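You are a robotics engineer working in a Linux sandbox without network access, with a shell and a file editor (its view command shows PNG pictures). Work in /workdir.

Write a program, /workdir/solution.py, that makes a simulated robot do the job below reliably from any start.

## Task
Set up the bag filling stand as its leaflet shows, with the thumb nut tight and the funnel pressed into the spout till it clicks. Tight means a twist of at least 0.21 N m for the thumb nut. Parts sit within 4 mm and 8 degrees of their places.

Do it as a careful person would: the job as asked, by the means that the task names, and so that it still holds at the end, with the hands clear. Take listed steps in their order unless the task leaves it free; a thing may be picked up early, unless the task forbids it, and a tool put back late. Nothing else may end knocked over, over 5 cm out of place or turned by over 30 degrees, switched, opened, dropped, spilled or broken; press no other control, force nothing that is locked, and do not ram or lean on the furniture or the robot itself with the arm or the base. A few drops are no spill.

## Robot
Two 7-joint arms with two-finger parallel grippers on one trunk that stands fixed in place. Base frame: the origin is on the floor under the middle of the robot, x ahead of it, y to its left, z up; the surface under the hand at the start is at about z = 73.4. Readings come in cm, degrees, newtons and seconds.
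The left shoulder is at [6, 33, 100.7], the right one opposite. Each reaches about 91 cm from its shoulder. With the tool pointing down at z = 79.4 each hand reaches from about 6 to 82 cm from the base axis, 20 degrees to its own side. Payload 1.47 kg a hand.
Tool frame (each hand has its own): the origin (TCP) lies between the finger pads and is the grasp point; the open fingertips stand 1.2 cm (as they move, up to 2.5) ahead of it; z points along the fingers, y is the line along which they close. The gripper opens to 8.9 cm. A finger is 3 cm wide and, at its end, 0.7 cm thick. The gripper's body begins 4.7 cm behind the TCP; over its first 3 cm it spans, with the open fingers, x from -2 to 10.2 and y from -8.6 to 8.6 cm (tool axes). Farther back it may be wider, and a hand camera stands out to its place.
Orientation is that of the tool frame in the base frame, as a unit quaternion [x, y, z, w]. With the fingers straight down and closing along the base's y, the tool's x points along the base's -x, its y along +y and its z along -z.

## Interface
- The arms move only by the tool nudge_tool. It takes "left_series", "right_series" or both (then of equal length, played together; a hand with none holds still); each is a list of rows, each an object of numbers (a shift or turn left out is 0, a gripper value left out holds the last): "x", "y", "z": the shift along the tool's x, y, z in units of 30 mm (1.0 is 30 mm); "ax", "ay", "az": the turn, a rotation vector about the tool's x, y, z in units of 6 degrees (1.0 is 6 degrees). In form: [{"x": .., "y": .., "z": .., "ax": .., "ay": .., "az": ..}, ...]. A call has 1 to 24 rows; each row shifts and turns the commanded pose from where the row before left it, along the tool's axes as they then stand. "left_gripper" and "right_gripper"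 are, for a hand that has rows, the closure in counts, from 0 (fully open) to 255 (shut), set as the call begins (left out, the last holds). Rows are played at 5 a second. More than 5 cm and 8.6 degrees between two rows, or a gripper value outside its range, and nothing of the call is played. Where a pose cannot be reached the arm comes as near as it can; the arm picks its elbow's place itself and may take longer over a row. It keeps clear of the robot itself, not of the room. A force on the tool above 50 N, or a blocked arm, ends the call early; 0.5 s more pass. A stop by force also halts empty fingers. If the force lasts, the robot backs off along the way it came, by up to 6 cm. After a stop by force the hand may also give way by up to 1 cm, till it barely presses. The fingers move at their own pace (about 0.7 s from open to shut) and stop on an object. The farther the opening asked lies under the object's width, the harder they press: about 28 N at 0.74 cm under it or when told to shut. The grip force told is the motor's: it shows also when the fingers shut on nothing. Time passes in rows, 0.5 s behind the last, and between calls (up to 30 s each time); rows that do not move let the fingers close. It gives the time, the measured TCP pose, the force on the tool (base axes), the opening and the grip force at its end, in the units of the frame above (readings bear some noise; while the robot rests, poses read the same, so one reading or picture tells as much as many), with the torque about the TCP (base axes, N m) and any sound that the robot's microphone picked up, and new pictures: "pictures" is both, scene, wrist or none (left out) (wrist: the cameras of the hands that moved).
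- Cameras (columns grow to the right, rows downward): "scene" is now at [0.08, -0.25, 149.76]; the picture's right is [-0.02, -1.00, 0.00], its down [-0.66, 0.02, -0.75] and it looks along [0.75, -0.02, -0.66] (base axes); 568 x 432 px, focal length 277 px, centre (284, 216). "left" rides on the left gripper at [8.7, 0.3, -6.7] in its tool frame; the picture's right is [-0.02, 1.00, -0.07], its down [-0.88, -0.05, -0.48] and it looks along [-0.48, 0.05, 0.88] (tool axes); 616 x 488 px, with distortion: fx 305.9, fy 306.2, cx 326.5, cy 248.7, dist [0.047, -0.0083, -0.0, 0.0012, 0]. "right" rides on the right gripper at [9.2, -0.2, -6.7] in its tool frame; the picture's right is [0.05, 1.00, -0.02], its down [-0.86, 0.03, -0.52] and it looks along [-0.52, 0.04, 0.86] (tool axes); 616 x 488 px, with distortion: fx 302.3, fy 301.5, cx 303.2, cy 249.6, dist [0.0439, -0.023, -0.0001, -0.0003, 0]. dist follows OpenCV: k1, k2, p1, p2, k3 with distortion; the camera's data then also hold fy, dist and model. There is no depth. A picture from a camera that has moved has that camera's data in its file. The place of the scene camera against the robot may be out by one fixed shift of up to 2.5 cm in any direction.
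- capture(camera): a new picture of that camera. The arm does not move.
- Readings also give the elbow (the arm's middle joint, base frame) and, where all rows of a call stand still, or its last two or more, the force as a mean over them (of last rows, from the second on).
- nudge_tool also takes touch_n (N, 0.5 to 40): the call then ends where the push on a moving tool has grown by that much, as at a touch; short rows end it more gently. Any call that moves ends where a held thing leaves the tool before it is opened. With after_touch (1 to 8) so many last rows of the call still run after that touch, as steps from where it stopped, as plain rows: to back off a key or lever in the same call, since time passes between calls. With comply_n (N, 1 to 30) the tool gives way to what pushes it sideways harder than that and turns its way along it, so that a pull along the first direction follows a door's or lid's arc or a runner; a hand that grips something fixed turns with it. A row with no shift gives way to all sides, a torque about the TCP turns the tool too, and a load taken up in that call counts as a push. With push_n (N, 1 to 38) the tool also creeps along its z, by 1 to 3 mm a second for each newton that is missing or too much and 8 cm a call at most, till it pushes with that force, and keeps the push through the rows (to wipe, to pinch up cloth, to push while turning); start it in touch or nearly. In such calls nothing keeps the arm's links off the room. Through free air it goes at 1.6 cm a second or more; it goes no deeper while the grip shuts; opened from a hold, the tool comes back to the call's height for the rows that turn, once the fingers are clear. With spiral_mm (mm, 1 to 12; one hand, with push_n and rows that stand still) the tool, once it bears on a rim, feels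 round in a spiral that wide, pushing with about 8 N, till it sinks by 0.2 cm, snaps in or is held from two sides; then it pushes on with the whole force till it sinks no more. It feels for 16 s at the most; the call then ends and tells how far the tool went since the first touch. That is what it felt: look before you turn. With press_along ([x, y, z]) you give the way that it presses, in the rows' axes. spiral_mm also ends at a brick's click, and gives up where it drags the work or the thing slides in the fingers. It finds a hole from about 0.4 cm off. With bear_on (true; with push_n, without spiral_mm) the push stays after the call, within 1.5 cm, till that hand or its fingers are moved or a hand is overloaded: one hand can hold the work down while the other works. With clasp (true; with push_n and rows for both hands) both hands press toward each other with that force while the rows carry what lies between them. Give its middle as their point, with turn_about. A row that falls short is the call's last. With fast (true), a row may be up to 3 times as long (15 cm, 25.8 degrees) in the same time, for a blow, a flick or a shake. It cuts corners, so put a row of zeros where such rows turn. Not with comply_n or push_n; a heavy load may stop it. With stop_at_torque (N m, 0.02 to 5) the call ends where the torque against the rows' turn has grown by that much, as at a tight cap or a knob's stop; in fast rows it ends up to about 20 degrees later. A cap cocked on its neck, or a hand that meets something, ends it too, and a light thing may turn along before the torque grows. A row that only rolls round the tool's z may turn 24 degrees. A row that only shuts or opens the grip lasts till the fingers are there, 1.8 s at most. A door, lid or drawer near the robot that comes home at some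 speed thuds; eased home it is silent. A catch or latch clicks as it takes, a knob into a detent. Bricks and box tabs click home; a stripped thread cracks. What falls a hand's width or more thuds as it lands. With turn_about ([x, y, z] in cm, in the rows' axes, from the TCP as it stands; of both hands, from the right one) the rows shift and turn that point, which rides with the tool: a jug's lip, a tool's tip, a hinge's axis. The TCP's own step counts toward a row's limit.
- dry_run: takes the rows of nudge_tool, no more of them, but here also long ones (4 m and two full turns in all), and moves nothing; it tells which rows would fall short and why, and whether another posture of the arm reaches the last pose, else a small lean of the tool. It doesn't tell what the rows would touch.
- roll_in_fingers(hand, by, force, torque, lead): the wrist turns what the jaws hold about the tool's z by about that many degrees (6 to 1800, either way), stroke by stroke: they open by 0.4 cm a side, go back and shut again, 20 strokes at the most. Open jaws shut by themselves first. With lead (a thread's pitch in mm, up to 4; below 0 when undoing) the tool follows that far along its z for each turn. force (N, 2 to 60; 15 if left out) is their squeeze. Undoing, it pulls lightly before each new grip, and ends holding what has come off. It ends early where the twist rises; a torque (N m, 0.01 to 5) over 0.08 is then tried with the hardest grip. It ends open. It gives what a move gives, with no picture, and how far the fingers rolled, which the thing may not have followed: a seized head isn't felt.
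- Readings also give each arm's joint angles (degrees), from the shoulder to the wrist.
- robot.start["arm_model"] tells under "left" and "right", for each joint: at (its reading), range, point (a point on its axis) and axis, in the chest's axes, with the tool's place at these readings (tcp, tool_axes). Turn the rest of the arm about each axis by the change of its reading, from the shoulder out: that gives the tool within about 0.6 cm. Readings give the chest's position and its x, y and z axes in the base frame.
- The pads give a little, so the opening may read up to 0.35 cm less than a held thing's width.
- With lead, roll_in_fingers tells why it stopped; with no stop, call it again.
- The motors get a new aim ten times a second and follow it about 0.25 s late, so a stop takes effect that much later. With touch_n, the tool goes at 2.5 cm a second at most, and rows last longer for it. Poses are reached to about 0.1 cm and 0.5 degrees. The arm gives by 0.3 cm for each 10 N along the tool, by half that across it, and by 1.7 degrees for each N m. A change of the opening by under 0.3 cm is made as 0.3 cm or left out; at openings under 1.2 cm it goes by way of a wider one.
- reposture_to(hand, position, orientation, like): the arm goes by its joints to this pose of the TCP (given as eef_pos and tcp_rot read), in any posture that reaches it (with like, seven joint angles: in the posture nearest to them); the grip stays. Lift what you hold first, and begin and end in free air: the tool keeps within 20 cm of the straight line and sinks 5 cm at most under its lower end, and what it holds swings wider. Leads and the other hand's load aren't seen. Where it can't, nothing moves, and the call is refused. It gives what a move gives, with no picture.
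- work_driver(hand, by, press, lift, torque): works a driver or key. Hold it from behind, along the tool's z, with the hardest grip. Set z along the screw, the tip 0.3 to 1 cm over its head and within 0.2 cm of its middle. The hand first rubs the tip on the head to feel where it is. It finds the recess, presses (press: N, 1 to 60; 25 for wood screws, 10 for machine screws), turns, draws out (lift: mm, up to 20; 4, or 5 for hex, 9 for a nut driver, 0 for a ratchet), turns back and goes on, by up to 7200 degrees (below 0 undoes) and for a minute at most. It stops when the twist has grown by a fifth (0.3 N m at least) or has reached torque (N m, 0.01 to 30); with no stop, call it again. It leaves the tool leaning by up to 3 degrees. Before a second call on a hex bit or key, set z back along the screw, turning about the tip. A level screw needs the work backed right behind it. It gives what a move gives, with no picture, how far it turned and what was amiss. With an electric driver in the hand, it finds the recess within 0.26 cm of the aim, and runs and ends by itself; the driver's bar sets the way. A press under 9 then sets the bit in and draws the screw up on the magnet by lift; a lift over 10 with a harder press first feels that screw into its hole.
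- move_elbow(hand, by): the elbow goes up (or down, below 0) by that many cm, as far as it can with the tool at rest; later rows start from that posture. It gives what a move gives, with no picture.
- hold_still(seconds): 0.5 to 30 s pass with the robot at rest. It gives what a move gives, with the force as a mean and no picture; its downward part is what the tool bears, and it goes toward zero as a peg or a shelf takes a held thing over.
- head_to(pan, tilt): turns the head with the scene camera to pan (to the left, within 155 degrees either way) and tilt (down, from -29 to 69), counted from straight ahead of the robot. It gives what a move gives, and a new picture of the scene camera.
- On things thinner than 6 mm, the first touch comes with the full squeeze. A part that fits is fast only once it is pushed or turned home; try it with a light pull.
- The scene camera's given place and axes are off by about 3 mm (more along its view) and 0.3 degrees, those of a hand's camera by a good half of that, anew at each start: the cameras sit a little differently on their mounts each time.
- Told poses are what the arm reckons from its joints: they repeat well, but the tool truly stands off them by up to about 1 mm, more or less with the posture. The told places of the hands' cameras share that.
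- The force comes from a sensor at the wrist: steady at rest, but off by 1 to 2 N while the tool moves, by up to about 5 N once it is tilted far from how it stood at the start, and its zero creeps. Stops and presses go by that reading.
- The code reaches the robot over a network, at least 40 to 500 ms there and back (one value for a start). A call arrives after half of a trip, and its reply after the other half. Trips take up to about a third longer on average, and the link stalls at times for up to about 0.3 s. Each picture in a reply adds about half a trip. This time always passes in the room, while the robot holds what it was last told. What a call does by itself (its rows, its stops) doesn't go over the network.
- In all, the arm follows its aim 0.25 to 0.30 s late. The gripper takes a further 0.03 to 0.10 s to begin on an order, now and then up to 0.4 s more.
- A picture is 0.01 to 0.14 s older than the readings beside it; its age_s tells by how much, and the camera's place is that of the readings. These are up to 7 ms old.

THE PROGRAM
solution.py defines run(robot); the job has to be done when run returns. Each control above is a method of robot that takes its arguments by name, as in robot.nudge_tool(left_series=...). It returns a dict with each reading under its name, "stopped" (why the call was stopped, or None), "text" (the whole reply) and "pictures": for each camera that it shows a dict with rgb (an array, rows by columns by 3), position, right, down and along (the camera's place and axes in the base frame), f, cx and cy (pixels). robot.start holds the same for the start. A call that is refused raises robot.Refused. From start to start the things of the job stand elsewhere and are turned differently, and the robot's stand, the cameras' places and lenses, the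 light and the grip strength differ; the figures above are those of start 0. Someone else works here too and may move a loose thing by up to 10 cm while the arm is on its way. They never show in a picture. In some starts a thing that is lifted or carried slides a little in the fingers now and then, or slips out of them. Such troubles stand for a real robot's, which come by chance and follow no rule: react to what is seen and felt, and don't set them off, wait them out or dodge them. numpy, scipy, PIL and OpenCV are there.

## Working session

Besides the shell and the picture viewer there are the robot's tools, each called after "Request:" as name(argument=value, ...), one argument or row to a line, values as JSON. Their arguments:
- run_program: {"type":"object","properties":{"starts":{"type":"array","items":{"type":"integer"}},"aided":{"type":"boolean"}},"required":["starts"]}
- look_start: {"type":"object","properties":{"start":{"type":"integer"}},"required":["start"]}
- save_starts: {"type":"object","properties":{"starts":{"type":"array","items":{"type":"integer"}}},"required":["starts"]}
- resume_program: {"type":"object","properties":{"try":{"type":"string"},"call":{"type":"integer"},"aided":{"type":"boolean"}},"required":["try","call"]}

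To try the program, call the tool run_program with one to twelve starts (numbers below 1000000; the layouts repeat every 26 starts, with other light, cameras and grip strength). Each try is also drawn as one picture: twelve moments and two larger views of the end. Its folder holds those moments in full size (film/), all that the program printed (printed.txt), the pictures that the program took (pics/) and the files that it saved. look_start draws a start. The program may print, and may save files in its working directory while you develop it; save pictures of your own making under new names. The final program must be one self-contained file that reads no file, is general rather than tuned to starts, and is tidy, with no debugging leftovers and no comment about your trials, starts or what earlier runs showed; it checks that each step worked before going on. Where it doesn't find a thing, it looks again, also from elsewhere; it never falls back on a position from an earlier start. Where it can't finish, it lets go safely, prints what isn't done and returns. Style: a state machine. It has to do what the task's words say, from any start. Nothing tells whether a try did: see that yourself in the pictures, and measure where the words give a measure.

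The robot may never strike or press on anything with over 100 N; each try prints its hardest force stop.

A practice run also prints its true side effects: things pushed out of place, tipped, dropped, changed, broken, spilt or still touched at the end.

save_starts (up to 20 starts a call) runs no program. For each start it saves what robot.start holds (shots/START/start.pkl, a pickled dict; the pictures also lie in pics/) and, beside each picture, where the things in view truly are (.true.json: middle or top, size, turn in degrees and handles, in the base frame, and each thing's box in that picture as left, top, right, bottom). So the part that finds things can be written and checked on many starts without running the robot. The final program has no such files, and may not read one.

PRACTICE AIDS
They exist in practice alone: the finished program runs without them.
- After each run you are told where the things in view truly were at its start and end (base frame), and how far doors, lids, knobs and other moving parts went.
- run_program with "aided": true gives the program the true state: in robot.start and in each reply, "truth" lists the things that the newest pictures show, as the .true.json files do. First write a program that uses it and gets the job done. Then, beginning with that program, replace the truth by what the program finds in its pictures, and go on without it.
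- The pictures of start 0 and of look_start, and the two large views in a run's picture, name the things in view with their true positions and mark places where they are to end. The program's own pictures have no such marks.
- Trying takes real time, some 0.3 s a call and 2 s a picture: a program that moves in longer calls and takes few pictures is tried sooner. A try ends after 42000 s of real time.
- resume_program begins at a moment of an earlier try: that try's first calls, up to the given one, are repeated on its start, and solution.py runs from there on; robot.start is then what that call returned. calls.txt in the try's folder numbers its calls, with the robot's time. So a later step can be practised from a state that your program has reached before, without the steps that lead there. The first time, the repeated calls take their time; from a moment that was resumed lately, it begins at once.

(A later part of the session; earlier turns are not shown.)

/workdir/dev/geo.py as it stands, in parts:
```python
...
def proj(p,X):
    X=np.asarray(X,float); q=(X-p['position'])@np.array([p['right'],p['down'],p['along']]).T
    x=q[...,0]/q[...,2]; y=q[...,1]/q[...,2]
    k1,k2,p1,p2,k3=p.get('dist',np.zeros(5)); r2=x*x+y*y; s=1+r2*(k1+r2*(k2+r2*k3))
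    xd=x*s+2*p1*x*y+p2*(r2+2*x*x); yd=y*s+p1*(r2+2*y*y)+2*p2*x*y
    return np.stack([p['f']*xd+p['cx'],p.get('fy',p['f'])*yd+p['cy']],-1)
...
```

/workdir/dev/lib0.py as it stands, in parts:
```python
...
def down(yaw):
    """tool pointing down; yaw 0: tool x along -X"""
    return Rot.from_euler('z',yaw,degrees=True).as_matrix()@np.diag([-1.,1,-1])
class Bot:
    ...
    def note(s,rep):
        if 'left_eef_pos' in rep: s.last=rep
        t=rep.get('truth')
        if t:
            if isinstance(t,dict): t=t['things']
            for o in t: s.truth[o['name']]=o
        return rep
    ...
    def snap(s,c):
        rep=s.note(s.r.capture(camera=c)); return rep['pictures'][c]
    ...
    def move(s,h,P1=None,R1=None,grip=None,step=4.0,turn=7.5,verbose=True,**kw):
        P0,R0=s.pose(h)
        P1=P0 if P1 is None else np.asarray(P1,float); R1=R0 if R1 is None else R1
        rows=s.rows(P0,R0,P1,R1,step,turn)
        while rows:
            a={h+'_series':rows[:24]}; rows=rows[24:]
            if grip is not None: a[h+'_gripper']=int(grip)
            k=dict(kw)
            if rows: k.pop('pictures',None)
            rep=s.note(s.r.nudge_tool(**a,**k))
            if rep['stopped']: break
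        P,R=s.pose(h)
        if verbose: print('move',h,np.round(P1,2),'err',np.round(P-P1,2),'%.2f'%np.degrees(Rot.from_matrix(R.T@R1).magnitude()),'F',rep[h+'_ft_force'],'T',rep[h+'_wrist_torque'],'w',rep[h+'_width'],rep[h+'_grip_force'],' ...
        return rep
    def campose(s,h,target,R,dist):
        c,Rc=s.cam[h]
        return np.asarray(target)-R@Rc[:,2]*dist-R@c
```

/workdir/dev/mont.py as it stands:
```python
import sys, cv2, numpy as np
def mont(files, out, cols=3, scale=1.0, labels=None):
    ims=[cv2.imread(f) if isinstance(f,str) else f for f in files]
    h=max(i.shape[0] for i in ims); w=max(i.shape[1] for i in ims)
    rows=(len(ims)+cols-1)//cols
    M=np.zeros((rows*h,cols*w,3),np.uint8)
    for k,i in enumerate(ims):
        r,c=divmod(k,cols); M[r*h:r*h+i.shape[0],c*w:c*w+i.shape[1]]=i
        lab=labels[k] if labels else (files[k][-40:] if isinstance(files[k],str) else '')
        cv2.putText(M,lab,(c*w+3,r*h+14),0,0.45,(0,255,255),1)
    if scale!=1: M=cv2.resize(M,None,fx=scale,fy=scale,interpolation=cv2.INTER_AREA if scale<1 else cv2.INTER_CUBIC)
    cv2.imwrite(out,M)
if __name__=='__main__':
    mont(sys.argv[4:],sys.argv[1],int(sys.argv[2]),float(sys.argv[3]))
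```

View /workdir/dev/m.png

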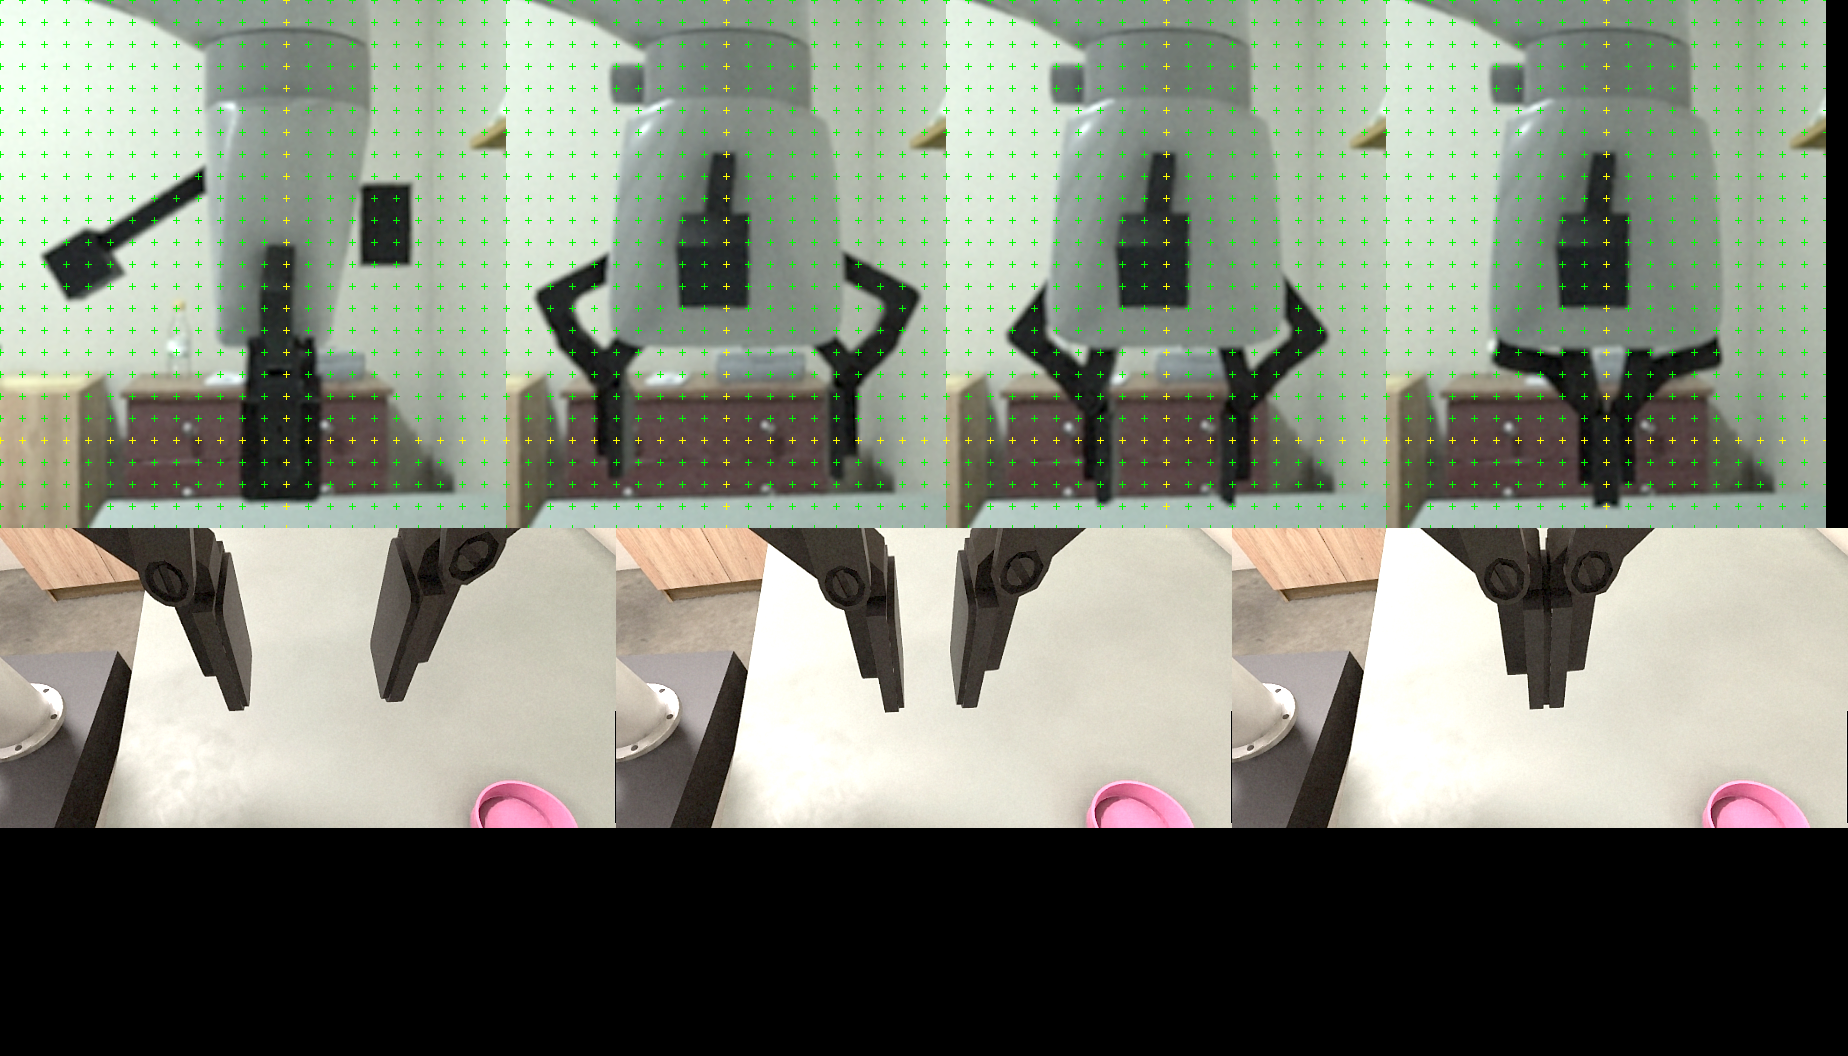

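```bash
cd /workdir; mkdir -p src; cat > src/a_geometry.py <<'E'
import itertools
import re

import cv2
import numpy as np
from scipy import ndimage
from scipy.spatial import cKDTree
from scipy.spatial.transform import Rotation

# ----------------------------------------------------------------------------
# Rigid motions: 4 x 4 matrices, lengths in cm, angles in degrees
# ----------------------------------------------------------------------------

X, Y, Z = np.eye(3)


def unit(v):
    v = np.asarray(v, float)
    return v / np.maximum(np.linalg.norm(v, axis=-1, keepdims=True), 1e-12)


def frame(rotation=np.eye(3), origin=(0, 0, 0)):
    pose = np.eye(4)
    pose[:3, :3], pose[:3, 3] = rotation, origin
    return pose


def shift(vector):
    return frame(origin=vector)


def turn(rotation_vector, about=(0, 0, 0)):
    rotation = Rotation.from_rotvec(np.array(rotation_vector, float), degrees=True).as_matrix()
    return frame(rotation, about - rotation @ about)


def turn_vector(rotation):
    return Rotation.from_matrix(rotation[:3, :3]).as_rotvec(degrees=True)


def inv(pose):
    return np.linalg.inv(pose)


def apply(pose, points):
    return np.asarray(points, float) @ pose[:3, :3].T + pose[:3, 3]


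def angle_between(a, b):
    return float(np.degrees(np.arccos(np.clip(unit(a) @ unit(b), -1, 1))))


def swing(a, b):
    """The shortest rotation vector that takes direction a to direction b."""
    return unit(np.cross(a, b)) * angle_between(a, b)


def heading(vector):
    return float(np.degrees(np.arctan2(vector[1], vector[0])))


def wrap(angle):
    return (angle + 180) % 360 - 180


E
cat > src/b_shapes.py <<'E'
# ----------------------------------------------------------------------------
# Shapes
# ----------------------------------------------------------------------------

def lathe(profile, sides=48, at=(0, 0, 0)):
    """Quads of a closed, anticlockwise (radius, height) profile swept round z; radii are to the flats."""
    angles = (np.arange(sides + 1) + 0.5) * 2 * np.pi / sides
    rim = np.c_[np.cos(angles), np.sin(angles), 0 * angles] / np.cos(np.pi / sides)
    rings = [radius * rim + height * Z + at for radius, height in profile]
    return np.concatenate([np.stack([a[:-1], a[1:], b[1:], b[:-1]], 1)
                           for a, b in zip(rings, rings[1:] + rings[:1])])


def cuboid(low, high):
    low, high = np.minimum(low, high), np.maximum(low, high)
    corners = np.array(list(itertools.product(*zip(low, high))), float)
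    return corners[[[0, 1, 3, 2], [4, 6, 7, 5], [0, 4, 5, 1], [2, 3, 7, 6], [0, 2, 6, 4], [1, 5, 7, 3]]]


def quad_normals(quads):
    return np.cross(quads[:, 2] - quads[:, 0], quads[:, 3] - quads[:, 1]) / 2


def hidden(points, quads):
    """Which points lie behind one of the quads, seen from the origin."""
    quads = quads[(quad_normals(quads) * quads[:, 0]).sum(1) < 0]
    a, b, c = np.concatenate([quads[:, [0, 1, 2]], quads[:, [0, 2, 3]]]).transpose(1, 0, 2)
    volume = (a * np.cross(b, c)).sum(1, keepdims=True)
    solid = volume[:, 0] < -1e-6
    nearer = (points - 0.06 * unit(points)).T.astype(np.float32)
    u, v, w = ((np.cross(p, q)[solid] / volume[solid]).astype(np.float32) @ nearer
               for p, q in ((b, c), (c, a), (a, b)))
    return ((np.minimum(np.minimum(u, v), w) > 0) & (u + v + w > 1)).any(0)


class Shape:
    """A solid made of quads, with points along its edges and over its skin."""

    def __init__(self, *pieces):
        quads = np.concatenate(pieces)
        self.quads = quads[np.linalg.norm(quad_normals(quads), axis=1) > 1e-7]
        self.normals = unit(quad_normals(self.quads))
        self.corners = np.unique(self.quads.reshape(-1, 3).round(4), axis=0)
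        self.low, self.high = self.corners.min(0), self.corners.max(0)
        self.middle = (self.low + self.high) / 2
        self.radius = np.linalg.norm(self.corners - self.middle, axis=1).max()
        self._sample_edges()
        self._sample_skin()

    def _sample_edges(self, spacing=0.35):
        faces = {}
        for index, quad in enumerate(self.quads.round(4).tolist()):
            for a, b in zip(quad, quad[1:] + quad[:1]):
                if a != b:
                    faces.setdefault(tuple(sorted((tuple(a), tuple(b)))), []).append(index)
        rows = []
        for (a, b), pair in faces.items():
            along = np.subtract(b, a)
            length = np.linalg.norm(along)
            count = max(1, round(length / spacing))
            rows += [(*(a + along * (i + 0.5) / count), *(along / length), length / count, pair[0], pair[-1])
                     for i in range(count)]
        rows = np.array(rows)
        self.edge_points, self.edge_ways, self.edge_lengths = rows[:, :3], rows[:, 3:6], rows[:, 6]
        self.edge_faces = self.normals[rows[:, 7:].astype(int)]
        self.edge_sharp = (self.edge_faces[:, 0] * self.edge_faces[:, 1]).sum(1) < 0.79

    def _sample_skin(self, spacing=0.5):
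        points, normals = [], []
        for (a, b, c, d), normal in zip(self.quads, self.normals):
            across, along = (1 + int(2 * np.linalg.norm(side) / spacing) for side in (b - a, d - a))
            u, v = (g.reshape(-1, 1) for g in np.meshgrid((np.arange(across) + 0.5) / across,
                                                          (np.arange(along) + 0.5) / along))
            points.append((1 - v) * (a + u * (b - a)) + v * (d + u * (c - d)))
            normals.append(np.tile(normal, (len(u), 1)))
        points, normals = np.concatenate(points), np.concatenate(normals)
        keep = np.unique(np.c_[np.floor(points / spacing), normals[:, 2] > 0], axis=0, return_index=True)[1]
        self.skin, self.skin_normals = points[keep], normals[keep]

    def edges_seen_from(self, eye):
        """Indices of the edge points on the outline or on a crease that the shape itself does not hide."""
        facing = np.einsum('nfk,nk->nf', self.edge_faces, eye - self.edge_points) > 0
        index = np.flatnonzero((facing[:, 0] != facing[:, 1]) | (self.edge_sharp & facing.all(1)))
        return index[~hidden(self.edge_points[index] - eye, self.quads - eye)]


E
cat > dev/shapefit.py <<'E'
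import sys; sys.path.insert(0,'/workdir/dev')
exec(open('/workdir/src/a_geometry.py').read()); exec(open('/workdir/src/b_shapes.py').read())
from geo import load, proj
from mont import mont
def shapes():
  return dict(
  base=Shape(cuboid((-13.2,-6.2,0),(2.5,6.2,1.2)),lathe([(4.05,1.2),(4.45,1.2),(4.45,1.6),(4.05,1.6)],at=(-7.9,0,0)),
     lathe([(0,1.2),(.57,1.2),(.57,15.3),(.4,15.55),(0,15.55)],4),lathe([(0,15.55),(.35,15.55),(.35,16.9),(.27,17),(0,17)],16)),
  dish=Shape(lathe([(0,0),(3.9,0),(3.9,.7),(4.4,2.5),(4.12,2.5),(3.65,.7),(3.65,.3),(0,.3)])),
  sleeve=Shape(lathe([(1.05,0),(1.3,0),(1.3,12.9),(1.05,12.9),(.88,12.7),(.88,.2)],32)),
  arm=Shape(lathe([(1.8,0),(2.67,0),(2.67,1.52),(2,1.52),(1.8,1.3)],at=(-7.9,0,0)),cuboid((-5.45,-1.03,0),(-1.52,1.03,1.52)),lathe([(.75,0),(1.52,0),(1.52,1.52),(.75,1.52),(.62,1.4),(.62,.12)],4)),
  nut=Shape(lathe([(.36,0),(1.3,0),(1.45,.2),(1.45,1.22),(1.3,1.42),(.36,1.42)],10)),
  spout=Shape(lathe([(1.2,0),(1.45,0),(1.72,.6),(1.72,4.6),(2.29,4.6),(2.29,6.3),(1.6,6.3),(1.47,6.15),(1.47,4.6),(1.2,4.6)],32)),
  funnel=Shape(lathe([(1.1,0),(1.25,0),(1.42,.3),(1.42,1.5),(1.95,1.5),(1.95,2.4),(1.5,2.4),(5.15,5.9),(5.15,7.6),(4.9,7.6),(4.9,6),(1.1,2.4)])))
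def overlay(p,sh,T,size=460,centre=None,rad=None):
    eye=apply(inv(T),p['position']); i=sh.edges_seen_from(eye)
    uv=proj(p,apply(T,sh.edge_points[i]))
    if centre is None: lo,hi=uv.min(0),uv.max(0); c=(lo+hi)/2; r=(hi-lo).max()/2+6
    else: c=proj(p,apply(T,centre)); r=rad
    k=size/2/r; M=np.array([[-k,0,size/2+k*c[0]],[0,-k,size/2+k*c[1]]])
    im=cv2.warpAffine(p['rgb'][:,:,::-1].copy(),M,(size,size),flags=cv2.INTER_CUBIC)
    im=(255*np.clip(im/np.percentile(im,99),0,1)**0.6).astype(np.uint8)
    for q in uv@M[:,:2].T+M[:,2]: cv2.circle(im,(int(q[0]*8),int(q[1]*8)),7,(0,255,0),-1,cv2.LINE_AA,3)
    return im
E
cat > solution.py <<'E'
import sys; sys.path.insert(0,'/workdir/dev')
from lib0 import *
def run(robot):
    b=Bot(robot); T=b.truth
    def tilt(a,yaw=0): return Rot.from_euler('z',yaw,degrees=True).as_matrix()@Rot.from_euler('y',-a,degrees=True).as_matrix()@down(0)
    def cam_to(c,R,d):
        P=b.campose('right',c,R,d)
        rep=b.note(robot.reposture_to(hand='right',position=P.tolist(),orientation=Rot.from_matrix(R).as_quat().tolist())); b.snap('right')
    b.move('right',[42,-30,105])
    h='left'; zt=T['spill dish']['foot_top_z'][0]
    def cnt(w): return int(255*(1-w/8.87))
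    def show(name,P,R,w,drop):
        P=np.array(P,float)
        P0,_=b.pose(h); b.move(h,[P[0]-2,P[1],96],R,grip=cnt(w),verbose=False); b.move(h,P+[0,0,4],R,verbose=False); b.move(h,P+[0,0,4],R,pictures='wrist',verbose=False)
        print(name,T[name])
        b.move(h,P,R,touch_n=4)
        b.move(h,grip=255,pictures='wrist'); b.move(h,P+[0,0,5],R,verbose=False); b.move(h,P+[-3,0,14],R,verbose=False)
        b.move(h,[45,16,106],R,pictures='wrist')
        r=b.note(robot.hold_still(seconds=1.5)); print('weight',r['left_ft_force'],r['left_wrist_torque'])
        c=np.array(T[name]['centre']); print(T[name], b.pose(h)[0])
        cam_to(c,tilt(60,90),drop); cam_to(c,tilt(85,90),drop)
        pickle.dump(T[name],open(name+'.pkl','wb'))
        b.move('right',b.pose('right')[0]+[0,-15,5],verbose=False)
        b.move(h,P+[-3,0,14],R,verbose=False); b.move(h,P+[0,0,2],R,verbose=False); b.move(h,P+[0,0,-.1],R,touch_n=3,step=.2); b.move(h,grip=cnt(w),verbose=False); b.move(h,P+[0,0,5],R,verbose=False);b.move(h,[P[0]-3,P[1],96],R,verbose=False)
    c=np.array(T['spill dish']['centre'])
    R=Rot.from_euler('x',-15,degrees=True).as_matrix()@down(-90+90)
    R=Rot.from_euler('z',-60,degrees=True).as_matrix()@R
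    n=Rot.from_euler('z',-60,degrees=True).as_matrix()@[0,1,0]
    tip=np.array([c[0],c[1],zt+0.9])+n*3.83
    show('spill dish',tip-2.48*R[:,2],R,2.5,22)
    c=np.array(T['thumb nut']['centre']); 
    c=np.array(T['bag spout']['centre']); show('bag spout',[c[0],c[1],zt+4.7+2.33],down(-70),6.5,18)
    c=np.array(T['filling funnel']['centre']); n=Rot.from_euler('z',-90,degrees=True).as_matrix()@[0,1,0]
    show('filling funnel',np.array([c[0],c[1],zt+6.2+2.48])+n*4.95,down(-90),2.5,22)
    o=T['ring arm']; c=np.array(o['centre']); show('ring arm',[c[0],c[1],zt+2.8],down(o['yaw']+90-360),4.5,20)
E
```

```text
(no output)
```

Request:
run_program(
  starts=[2],
  aided=true,
)

```text
start 2: the program ran to its end; ended at 188 s after 97 calls; force stops 7, the hardest at 242 N; side effects: none; picture: runs/006_start2/film.png
truly, at the start (base frame, cm): spill dish middle [66.8, 24.8, 73.5], turned 57.0 degrees; spacer sleeve middle [68.8, 9.1, 78.7], turned -110.0 degrees; ring arm middle [43.9, 24.1, 73.0], turned 81.0 degrees; bag spout middle [53.3, 8.2, 75.4], turned 65.0 degrees; thumb nut middle [42.3, -13.4, 73.0], turned -16.0 degrees; filling funnel middle [38.0, -6.0, 76.1], turned -175.0 degrees; filling stand base middle [59.5, -1.6, 80.7], turned -51.0 degrees; burnt bar middle [49.3, -36.2, 73.9], turned -81.0 degrees; bar rest middle [49.3, -36.2, 72.8], turned -81.0 degrees; terminal nut middle [61.2, -40.5, 80.8], turned -88.0 degrees; funnel rest middle [68.3, -20.2, 73.7], turned -123.0 degrees
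truly, at the end (base frame, cm): spill dish middle [66.8, 24.8, 73.5], turned 57.0 degrees; spacer sleeve middle [68.8, 9.1, 78.7], turned -111.0 degrees; ring arm middle [43.9, 24.1, 73.0], turned 81.0 degrees; bag spout middle [53.3, 8.2, 75.4], turned 65.0 degrees; thumb nut middle [42.3, -13.4, 73.0], turned -16.0 degrees; filling funnel middle [35.2, -6.2, 76.1], turned -176.0 degrees; burnt bar middle [50.2, -35.8, 73.9], turned -82.0 degrees; bar rest middle [49.5, -36.1, 72.8], turned -81.0 degrees; terminal nut middle [61.2, -40.5, 80.8], turned -88.0 degrees; new bar middle [61.5, -50.9, 79.5], turned -89.0 degrees; bag sealer middle [61.3, -54.7, 78.3], turned -89.0 degrees; terminal nut middle [61.7, -61.4, 80.8], turned -88.0 degrees; scrap tray middle [45.9, -72.4, 73.3], turned -59.0 degrees; funnel rest middle [68.3, -20.5, 73.7], turned -124.0 degrees; filling stand base middle [64.4, -9.1, 81.3], turned -113.0 degrees; sealer leaflet middle [82.1, -54.3, 84.7], turned -93.0 degrees
[ 44.98  15.97 105.97]
move left [53.3   8.2  79.13] err [-0.47  0.98  1.84] 2.63 F [-0.1, -0.1, 0.4] T [0.01, -0.01, -0.01] w 0.0 21.6 stop stopped in row 16 (left hand): the force on the tool changed by as much as was asked; the commanded pose now lies on the row's line, as far along as the tool got t 89.9 [144.1, -93.1, -80.8, 108.1, -89.8, 100.0, -175.5] {}
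filling funnel {'name': 'filling funnel', 'centre': [38.0, -6.0, 76.1], 'size': [10.3, 10.3, 7.6], 'yaw': -175.0, 'tilt': 0, 'foot_top_z': [72.2, 79.9]}
move left [42.95 -6.   80.88] err [-1.8  -0.   10.27] 1.35 F [0.1, 0.1, 0.1] T [-0.02, 0.01, 0.0] w 2.48 0.1 stop None t 98.8 [175.2, -101.2, -58.3, 103.0, -95.4, 123.2, -175.4] {}
move left [41.15 -6.   91.15] err [0.01 0.   0.01] 0.00 F [0.0, -0.1, 0.2] T [0.01, 0.01, 0.0] w 0.0 21.8 stop None t 99.9 [175.2, -101.2, -58.3, 103.0, -95.3, 123.2, -175.4] {}
move left [ 45.  16. 106.] err [ -4.04 -16.83  -8.45] 0.44 F [0.2, -0.2, 0.3] T [0.02, 0.03, -0.01] w 0.0 22.2 stop None t 103.0 [175.3, -102.0, -46.2, 104.9, -92.3, 135.1, -175.3] {}
weight [-0.1, 0.0, -0.1] [0.0, 0.0, -0.01]
{'name': 'filling funnel', 'centre': [38.0, -6.0, 76.1], 'size': [10.3, 10.3, 7.6], 'yaw': -175.0, 'tilt': 0, 'foot_top_z': [72.2, 79.9]} [40.95 -0.84 97.52]
move left [42.95 -6.   80.78] err [0.14 1.85 0.67] 5.32 F [0.1, 0.3, 0.4] T [-0.05, 0.0, 0.0] w 0.0 22.4 stop None t 125.4 [163.1, -93.1, -80.0, 106.5, -88.5, 101.5, -175.5] {}
ring arm {'name': 'ring arm', 'centre': [43.9, 24.1, 73.0], 'size': [5.3, 12.1, 1.5], 'yaw': 81.0, 'tilt': 0, 'foot_top_z': [72.2, 73.8]}
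move left [43.9 24.1 75. ] err [ -4.29 -29.24  20.76] 97.38 F [0.3, 0.0, 0.1] T [0.0, 0.04, -0.01] w 4.49 0.0 stop None t 132.9 [175.1, -95.8, -55.6, 102.4, -88.5, 124.6, -175.4] {}
move left [39.61 -5.14 95.76] err [-0.01  0.    0.01] 0.00 F [0.3, -0.2, 0.3] T [0.03, 0.05, -0.01] w 0.0 18.3 stop None t 134.2 [175.1, -95.8, -55.6, 102.4, -88.5, 124.6, -175.4] {}
move left [ 45.  16. 106.] err [ -5.77 -20.77 -10.22] 96.89 F [-0.3, 0.0, 0.4] T [-0.01, -0.02, 0.0] w 0.0 18.3 stop None t 136.9 [175.1, -96.8, -54.7, 103.5, -88.9, 125.7, -175.4] {}
weight [0.1, -0.4, 0.2] [0.05, 0.03, 0.0]
{'name': 'ring arm', 'centre': [43.9, 24.1, 73.0], 'size': [5.3, 12.1, 1.5], 'yaw': 81.0, 'tilt': 0, 'foot_top_z': [72.2, 73.8]} [39.25 -4.76 95.76]
move left [43.9 24.1 74.9] err [-23.44 -13.51  12.47] 65.53 F [0.0, -0.1, 0.4] T [-0.02, 0.01, 0.0] w 0.0 18.7 stop None t 184.9 [160.3, -115.7, -59.3, 146.2, -70.3, 135.9, -175.1] {}
```

```bash
cd /workdir; head -12 runs/006_start2/printed.txt | cut -c1-260; python3 - <<'E'
import sys; sys.path.insert(0,'dev')
import cv2,numpy as np,glob
from mont import mont
fs=sorted(glob.glob('runs/006_start2/pics/*.png'))[4:10]
ims=[np.clip(cv2.imread(f)[::-1,::-1].astype(float)*1.5,0,255).astype(np.uint8) for f in fs]
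mont(ims,'dev/m.png',3,0.75,labels=[f[-14:] for f in fs])
E
```

```text
move right [ 42. -30. 105.] err [0.06 0.13 0.01] 0.16 F [-0.3, 0.1, -0.2] T [-0.02, -0.04, -0.01] w 8.88 0.1 stop None t 2.4 [55.6, -31.5, -39.3, 124.9, -19.6, 81.0, -156.1] {}
spill dish {'name': 'spill dish', 'centre': [66.8, 24.8, 73.5], 'size': [8.8, 8.8, 2.5], 'yaw': 57.0, 'tilt': 0, 'foot_top_z': [72.2, 74.7]}
move left [70.67 27.04 75.5 ] err [-9.28  0.12 21.54] 19.60 F [0.2, 0.1, 0.1] T [-0.02, 0.04, 0.0] w 2.48 0.1 stop None t 8.8 [144.4, -93.1, -51.6, 78.4, -89.7, 128.3, -175.4] {}
move left [61.39 27.16 97.04] err [0.   0.   0.01] 0.00 F [0.3, -0.1, 0.0] T [0.0, 0.05, -0.01] w 0.0 22.6 stop None t 9.9 [144.4, -93.1, -51.6, 78.4, -89.7, 128.3, -175.4] {}
move left [ 45.  16. 106.] err [0.02 0.05 0.  ] 0.28 F [-0.1, 0.3, -0.4] T [-0.04, -0.01, 0.0] w 0.0 23.1 stop None t 13.6 [152.3, -94.0, -39.9, 95.8, -67.5, 136.2, -157.1] {}
weight [0.2, 0.1, -0.3] [-0.02, 0.05, -0.01]
{'name': 'spill dish', 'centre': [66.8, 24.8, 73.5], 'size': [8.8, 8.8, 2.5], 'yaw': 57.0, 'tilt': 0, 'foot_top_z': [72.2, 74.7]} [ 45.01  16.06 106.02]
move left [70.67 27.04 75.4 ] err [-15.53   0.33   6.92] 20.88 F [0.0, -0.1, 0.0] T [0.01, 0.0, -0.01] w 0.0 22.7 stop None t 55.5 [140.7, -115.5, -52.5, 86.2, -91.3, 134.3, -175.5] {}
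bag spout {'name': 'bag spout', 'centre': [53.3, 8.2, 75.4], 'size': [4.6, 4.6, 6.3], 'yaw': 65.0, 'tilt': 0, 'foot_top_z': [72.2, 78.5]}
move left [53.3   8.2  79.23] err [-1.29  0.15  9.81] 0.81 F [-0.3, 0.1, 0.2] T [-0.03, -0.04, 0.0] w 6.49 0.1 stop None t 66.0 [149.0, -93.2, -68.7, 105.2, -87.6, 111.6, -175.2] {}
move left [52.01  8.35 89.04] err [ 0.   -0.01  0.01] 0.00 F [-0.3, 0.1, 0.0] T [-0.01, -0.03, 0.0] w 0.0 22.4 stop None t 67.5 [149.0, -93.2, -68.7, 105.2, -87.7, 111.6, -175.2] {}
move left [ 45.  16. 106.] err [-0.02  0.   -0.02] 0.40 F [0.3, 0.0, -0.3] T [0.01, 0.04, -0.01] w 0.0 21.7 stop None t 71.0 [144.0, -83.8, -47.7, 105.1, -69.1, 128.3, -171.4] {}
```

View /workdir/dev/m.png

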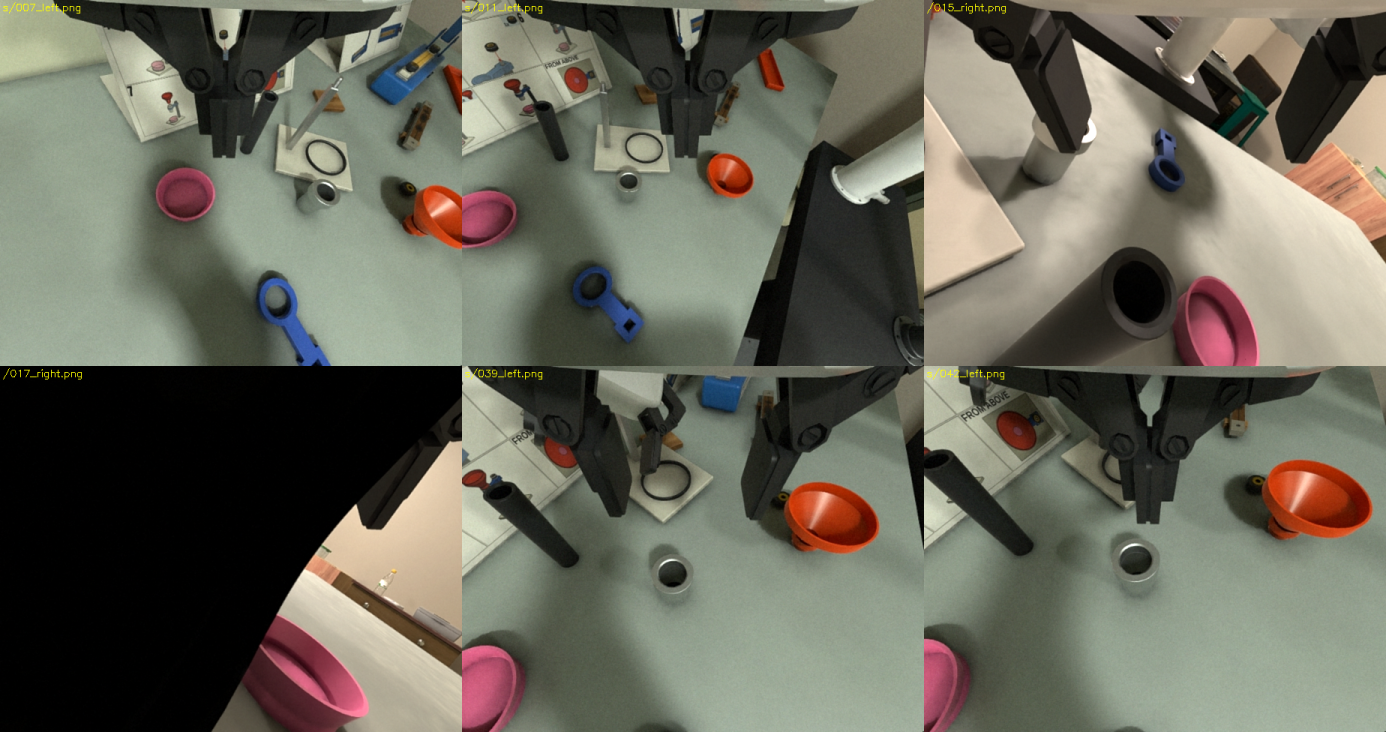

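```bash
cd /workdir; cat > solution.py <<'E'
import sys; sys.path.insert(0,'/workdir/dev')
from lib0 import *
def run(robot):
    b=Bot(robot); rng=np.random.default_rng(0); log=[]
    for h,sg in(('left',1),('right',-1)):
        rep=b.note(robot.reposture_to(hand=h,position=[45,45*sg,105],orientation=Rot.from_matrix(down(180)).as_quat().tolist(),like=[-17,0,0,110,0,70,0])); print(rep[h+'_joint angles'],rep['t'])
    for h,sg in(('left',1),('right',-1)):
        yaw=180; tl=np.zeros(3)
        for i in range(14):
            az=-sg*rng.uniform(0,40); r=rng.uniform(38,62); 
            P=np.array([6+r*np.cos(np.radians(az)),33*sg+r*np.sin(np.radians(az)),rng.uniform(97,104) if r>45 else rng.uniform(92,98)])
            y2=np.clip(yaw+rng.uniform(-150,150),180+az-125,180+az+125); yaw=y2
            tl=np.array([rng.uniform(-25,25),rng.uniform(-35,10),0])*(i%2)
            R=Rot.from_rotvec(tl,degrees=True).as_matrix()@down(yaw)
            q0=b.last[h+'_joint angles']; p0=b.pose(h)
            rep=b.move(h,P,R)
            log.append((h,q0,p0,(P,R),rep[h+'_joint angles'],b.pose(h)))
        for d in (0.03,0.05,-0.08,0.15,0.02,0.02,0.02):
            p0=b.pose(h); b.move(h,p0[0]+[d,-d,0],verbose=False); print(d,b.pose(h)[0]-p0[0],np.round(Rot.from_matrix(b.pose(h)[1]@p0[1].T).as_rotvec(degrees=True),2))
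        rep=b.note(robot.move_elbow(hand=h,by=20)); print(rep[h+'_joint angles'],rep['t'],rep[h+'_elbow'])
        rep=b.note(robot.reposture_to(hand=h,position=[45,45*sg,105],orientation=Rot.from_matrix(down(180)).as_quat().tolist(),like=[-17,0,0,110,0,70,0])); print(rep[h+'_joint angles'],rep['t'])
    pickle.dump((robot.start['arm_model'],robot.start['chest position'],log),open('log.pkl','wb'))
E
```

```text
(no output)
```

Request:
run_program(
  starts=[0],
  aided=true,
)

```text
start 0: the program ran to its end; ended at 105 s after 48 calls; force stops 0; side effects: none; picture: runs/007_start0/film.png
truly, at the start (base frame, cm): spill dish middle [65.5, 15.8, 74.7], turned 63.0 degrees; spacer sleeve middle [69.5, 5.2, 79.9], turned -119.0 degrees; ring arm middle [53.0, 7.8, 74.2], turned 168.0 degrees; bag spout middle [52.0, -21.5, 76.6], turned 6.0 degrees; thumb nut middle [49.9, -12.7, 74.1], turned 109.0 degrees; filling funnel middle [70.2, -33.0, 77.2], turned -30.0 degrees; terminal nut middle [72.0, -48.2, 82.1], turned -87.0 degrees; funnel rest middle [73.2, -27.3, 74.8], turned -81.0 degrees; burnt bar middle [55.8, -45.4, 75.1], turned -117.0 degrees; bar rest middle [55.8, -45.4, 74.0], turned -117.0 degrees; filling stand base middle [63.4, -5.7, 81.9], turned -114.0 degrees; new bar middle [72.6, -58.9, 80.8], turned -87.0 degrees; filling stand leaflet middle [87.8, -9.5, 85.7], turned -86.0 degrees; bag sealer middle [72.5, -62.7, 79.6], turned -87.0 degrees
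truly, at the end (base frame, cm): spill dish middle [65.5, 15.8, 74.7], turned 63.0 degrees; spacer sleeve middle [69.5, 5.2, 79.9], turned -119.0 degrees; ring arm middle [53.0, 7.8, 74.2], turned 168.0 degrees; bag spout middle [52.0, -21.5, 76.6], turned 6.0 degrees; thumb nut middle [49.9, -12.7, 74.1], turned 109.0 degrees; filling funnel middle [70.2, -33.0, 77.2], turned -30.0 degrees; burnt bar middle [55.8, -45.4, 75.1], turned -117.0 degrees; bar rest middle [55.8, -45.4, 74.0], turned -117.0 degrees; terminal nut middle [72.0, -48.2, 82.1], turned -87.0 degrees; new bar middle [72.6, -58.9, 80.8], turned -87.0 degrees; bag sealer middle [72.5, -62.7, 79.6], turned -87.0 degrees; scrap tray middle [59.5, -73.4, 74.5], turned -75.0 degrees
-0.06  0.1   0.01] 0.37 F [0.1, 0.0, -0.2] T [0.0, 0.01, 0.0] w 8.87 0.0 stop None t 65.9 [1.9, 29.5, 6.2, 66.3, -2.8, 84.5, -123.3] {}
move right [56.98 -1.05 98.86] err [ 0.01 -0.09 -0.1 ] 0.42 F [0.1, -0.5, 0.1] T [0.06, 0.0, -0.01] w 8.87 0.0 stop None t 67.9 [24.2, 34.5, 12.0, 65.1, -5.6, 88.5, -107.5] {}
move right [ 61.55 -31.43 101.3 ] err [ 0.02  0.13 -0.23] 0.49 F [0.5, 0.2, -0.1] T [0.0, 0.04, 0.0] w 8.87 0.0 stop None t 72.3 [12.6, 15.8, -13.0, 90.2, 4.1, 74.3, -2.2] {}
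move right [ 49.43  -7.61 103.5 ] err [ 0.01 -0.08 -0.04] 0.18 F [-0.2, 0.1, 0.6] T [-0.04, 0.02, -0.02] w 8.87 0.1 stop None t 75.7 [17.3, -17.7, 13.0, 138.7, 5.6, 22.4, 121.4] {}
move right [ 52.94 -21.49 103.76] err [-0.01 -0.04  0.04] 0.12 F [-0.1, -0.3, -0.1] T [0.04, -0.02, 0.01] w 8.87 0.1 stop None t 77.7 [13.3, 0.6, 0.5, 104.5, -0.1, 74.7, 89.8] {}
move right [41.34 -7.77 92.75] err [-0.02  0.05  0.  ] 0.38 F [-0.2, -0.2, 0.0] T [0.03, -0.02, 0.01] w 8.87 0.0 stop None t 79.5 [21.6, -11.3, 14.8, 138.8, 0.2, 41.4, 125.4] {}
move right [49.45 -5.44 99.02] err [ 0.05 -0.1  -0.01] 0.35 F [-0.4, -0.5, 0.2] T [0.08, -0.05, 0.0] w 8.87 0.0 stop None t 80.7 [19.7, 8.0, 13.4, 103.7, -1.9, 68.6, 126.6] {}
move right [ 42.75  -3.91 100.87] err [-0.03  0.   -0.01] 0.22 F [-0.2, 0.1, 0.4] T [-0.02, 0.01, -0.01] w 8.87 0.0 stop None t 82.7 [25.8, -21.9, 13.4, 144.9, 1.4, 23.6, 103.0] {}
move right [ 63.45 -16.24  97.3 ] err [ 0.04 -0.01  0.02] 0.36 F [0.2, 0.0, 0.2] T [0.0, 0.02, -0.01] w 8.87 0.1 stop None t 86.0 [27.1, 25.8, -14.3, 82.4, 6.7, 72.5, -20.4] {}
move right [ 52.76 -32.68  97.55] err [-0.09  0.07 -0.04] 0.28 F [0.7, -0.1, -0.2] T [0.01, 0.11, -0.01] w 8.87 0.1 stop None t 88.2 [21.9, -2.8, -16.1, 119.7, -14.2, 61.2, -65.7] {}
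move right [38.45 -7.87 97.19] err [ 0.12  0.01 -0.02] 0.16 F [0.3, -0.2, -0.1] T [0.03, 0.05, 0.01] w 8.87 0.1 stop None t 93.1 [28.3, -11.3, 8.8, 128.1, 1.9, 63.0, 90.2] {}
move right [ 63.89 -12.44 102.43] err [ 0.04 -0.08 -0.04] 0.27 F [1.5, 0.2, -0.3] T [-0.04, 0.2, -0.04] w 8.87 0.0 stop None t 95.4 [24.8, 40.9, -3.4, 48.4, -6.9, 98.8, 127.1] {}
0.03 [ 0.    0.03 -0.04] [ 0.07 -0.09  0.01]
0.05 [ 0.1  -0.14 -0.01] [-0.07  0.09 -0.01]
-0.08 [-0.12  0.15  0.05] [ 0.07 -0.09  0.01]
0.15 [ 0.18 -0.16  0.01] [0. 0. 0.]
0.02 [-0.01  0.02  0.  ] [0. 0. 0.]
0.02 [ 0.   -0.01  0.01] [0. 0. 0.]
0.02 [ 0.11 -0.09 -0.02] [0. 0. 0.]
[24.6, 41.5, -3.4, 47.5, -6.9, 99.0, 126.8] 101.8 [27.3, -23.6, 119.18]
[-7.9, -13.9, -8.1, 117.8, -2.2, 76.1, -15.3] 105.4
```

```bash
cd /workdir; sed -e 's/F \[.*stop//' runs/007_start0/printed.txt | cut -c1-170 | head -25
```

```text
[-8.8, -14.0, -7.3, 117.9, -1.8, 76.0, -15.6] 3.3
[-8.9, -14.0, -7.3, 117.8, -1.8, 76.1, -15.5] 6.8
move left [46.15 13.87 92.25] err [0.1  0.01 0.01] 0.50  None t 11.4 [21.4, -1.4, 4.1, 126.0, 0.1, 55.7, -119.5] {}
move left [ 56.6   10.19 100.81] err [-0.05  0.09  0.02] 0.36  None t 15.6 [12.5, 1.9, 21.8, 117.5, -46.0, 48.3, 47.6] {}
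move left [38.06 11.13 96.38] err [-0.04 -0.   -0.04] 0.38  None t 19.0 [29.7, -15.6, 4.3, 133.7, 1.2, 61.6, -78.6] {}
move left [53.09 23.   97.2 ] err [ 0.08  0.1  -0.09] 0.34  None t 20.7 [21.9, 0.0, -6.0, 117.3, -11.2, 60.1, -115.6] {}
move left [ 48.92  13.34 103.98] err [-0.1  -0.1  -0.03] 0.14  None t 25.3 [25.4, -1.4, -0.5, 106.6, -0.1, 74.9, 32.1] {}
move left [47.97 11.12 97.95] err [0.03 0.03 0.02] 0.32  None t 27.9 [20.2, -11.1, 10.9, 132.6, -14.4, 42.0, 114.1] {}
move left [ 61.97  13.25 103.54] err [-0.07  0.05  0.07] 0.26  None t 29.9 [15.7, 23.7, 5.0, 74.4, -2.0, 81.7, 51.7] {}
move left [48.2  14.41 99.74] err [0.02 0.02 0.03] 0.42  None t 32.6 [15.6, -10.9, 3.7, 127.2, 13.8, 53.0, 113.5] {}
move left [ 63.88  29.6  102.51] err [ 0.1  -0.02 -0.05] 0.56  None t 35.4 [5.5, 21.4, -2.8, 79.5, 1.3, 79.6, 25.3] {}
move left [46.47 23.33 94.7 ] err [ 0.03 -0.05 -0.13] 0.27  None t 38.7 [9.3, -26.3, 7.0, 160.2, 31.4, 12.0, 99.4] {}
move left [47.07 21.08 92.54] err [-0.03  0.01 -0.06] 0.35  None t 40.3 [-6.6, -5.7, 22.4, 130.1, 2.5, 55.1, 123.3] {}
move left [66.02 24.58 99.56] err [ 0.08 -0.19 -0.07] 0.58  None t 44.1 [-3.8, 38.6, 24.9, 59.5, -19.8, 93.4, 7.7] {}
move left [ 64.05  14.57 100.5 ] err [0.05 0.07 0.05] 0.12  None t 45.5 [-4.7, 30.9, 32.3, 73.1, -16.1, 80.4, -5.4] {}
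move left [ 44.67   2.84 102.3 ] err [-0.01 -0.13  0.05] 0.19  None t 47.4 [-2.7, 4.5, 42.7, 103.5, -4.1, 74.4, 8.4] {}
0.03 [ 0.05  0.02 -0.02] [0.03 0.11 0.  ]
0.05 [ 0.11 -0.1  -0.01] [0. 0. 0.]
-0.08 [-0.12  0.1  -0.01] [0. 0. 0.]
0.15 [ 0.16 -0.12  0.  ] [0. 0. 0.]
0.02 [-0.01  0.01  0.01] [0. 0. 0.]
0.02 [0. 0. 0.] [0. 0. 0.]
0.02 [ 0.01 -0.1  -0.02] [0. 0. 0.]
[-2.4, 5.3, 42.8, 102.8, -4.6, 74.5, 8.9] 53.8 [12.69, 29.7, 129.49]
[-10.1, -13.8, -6.4, 117.7, -1.3, 76.2, -16.2] 55.6
```

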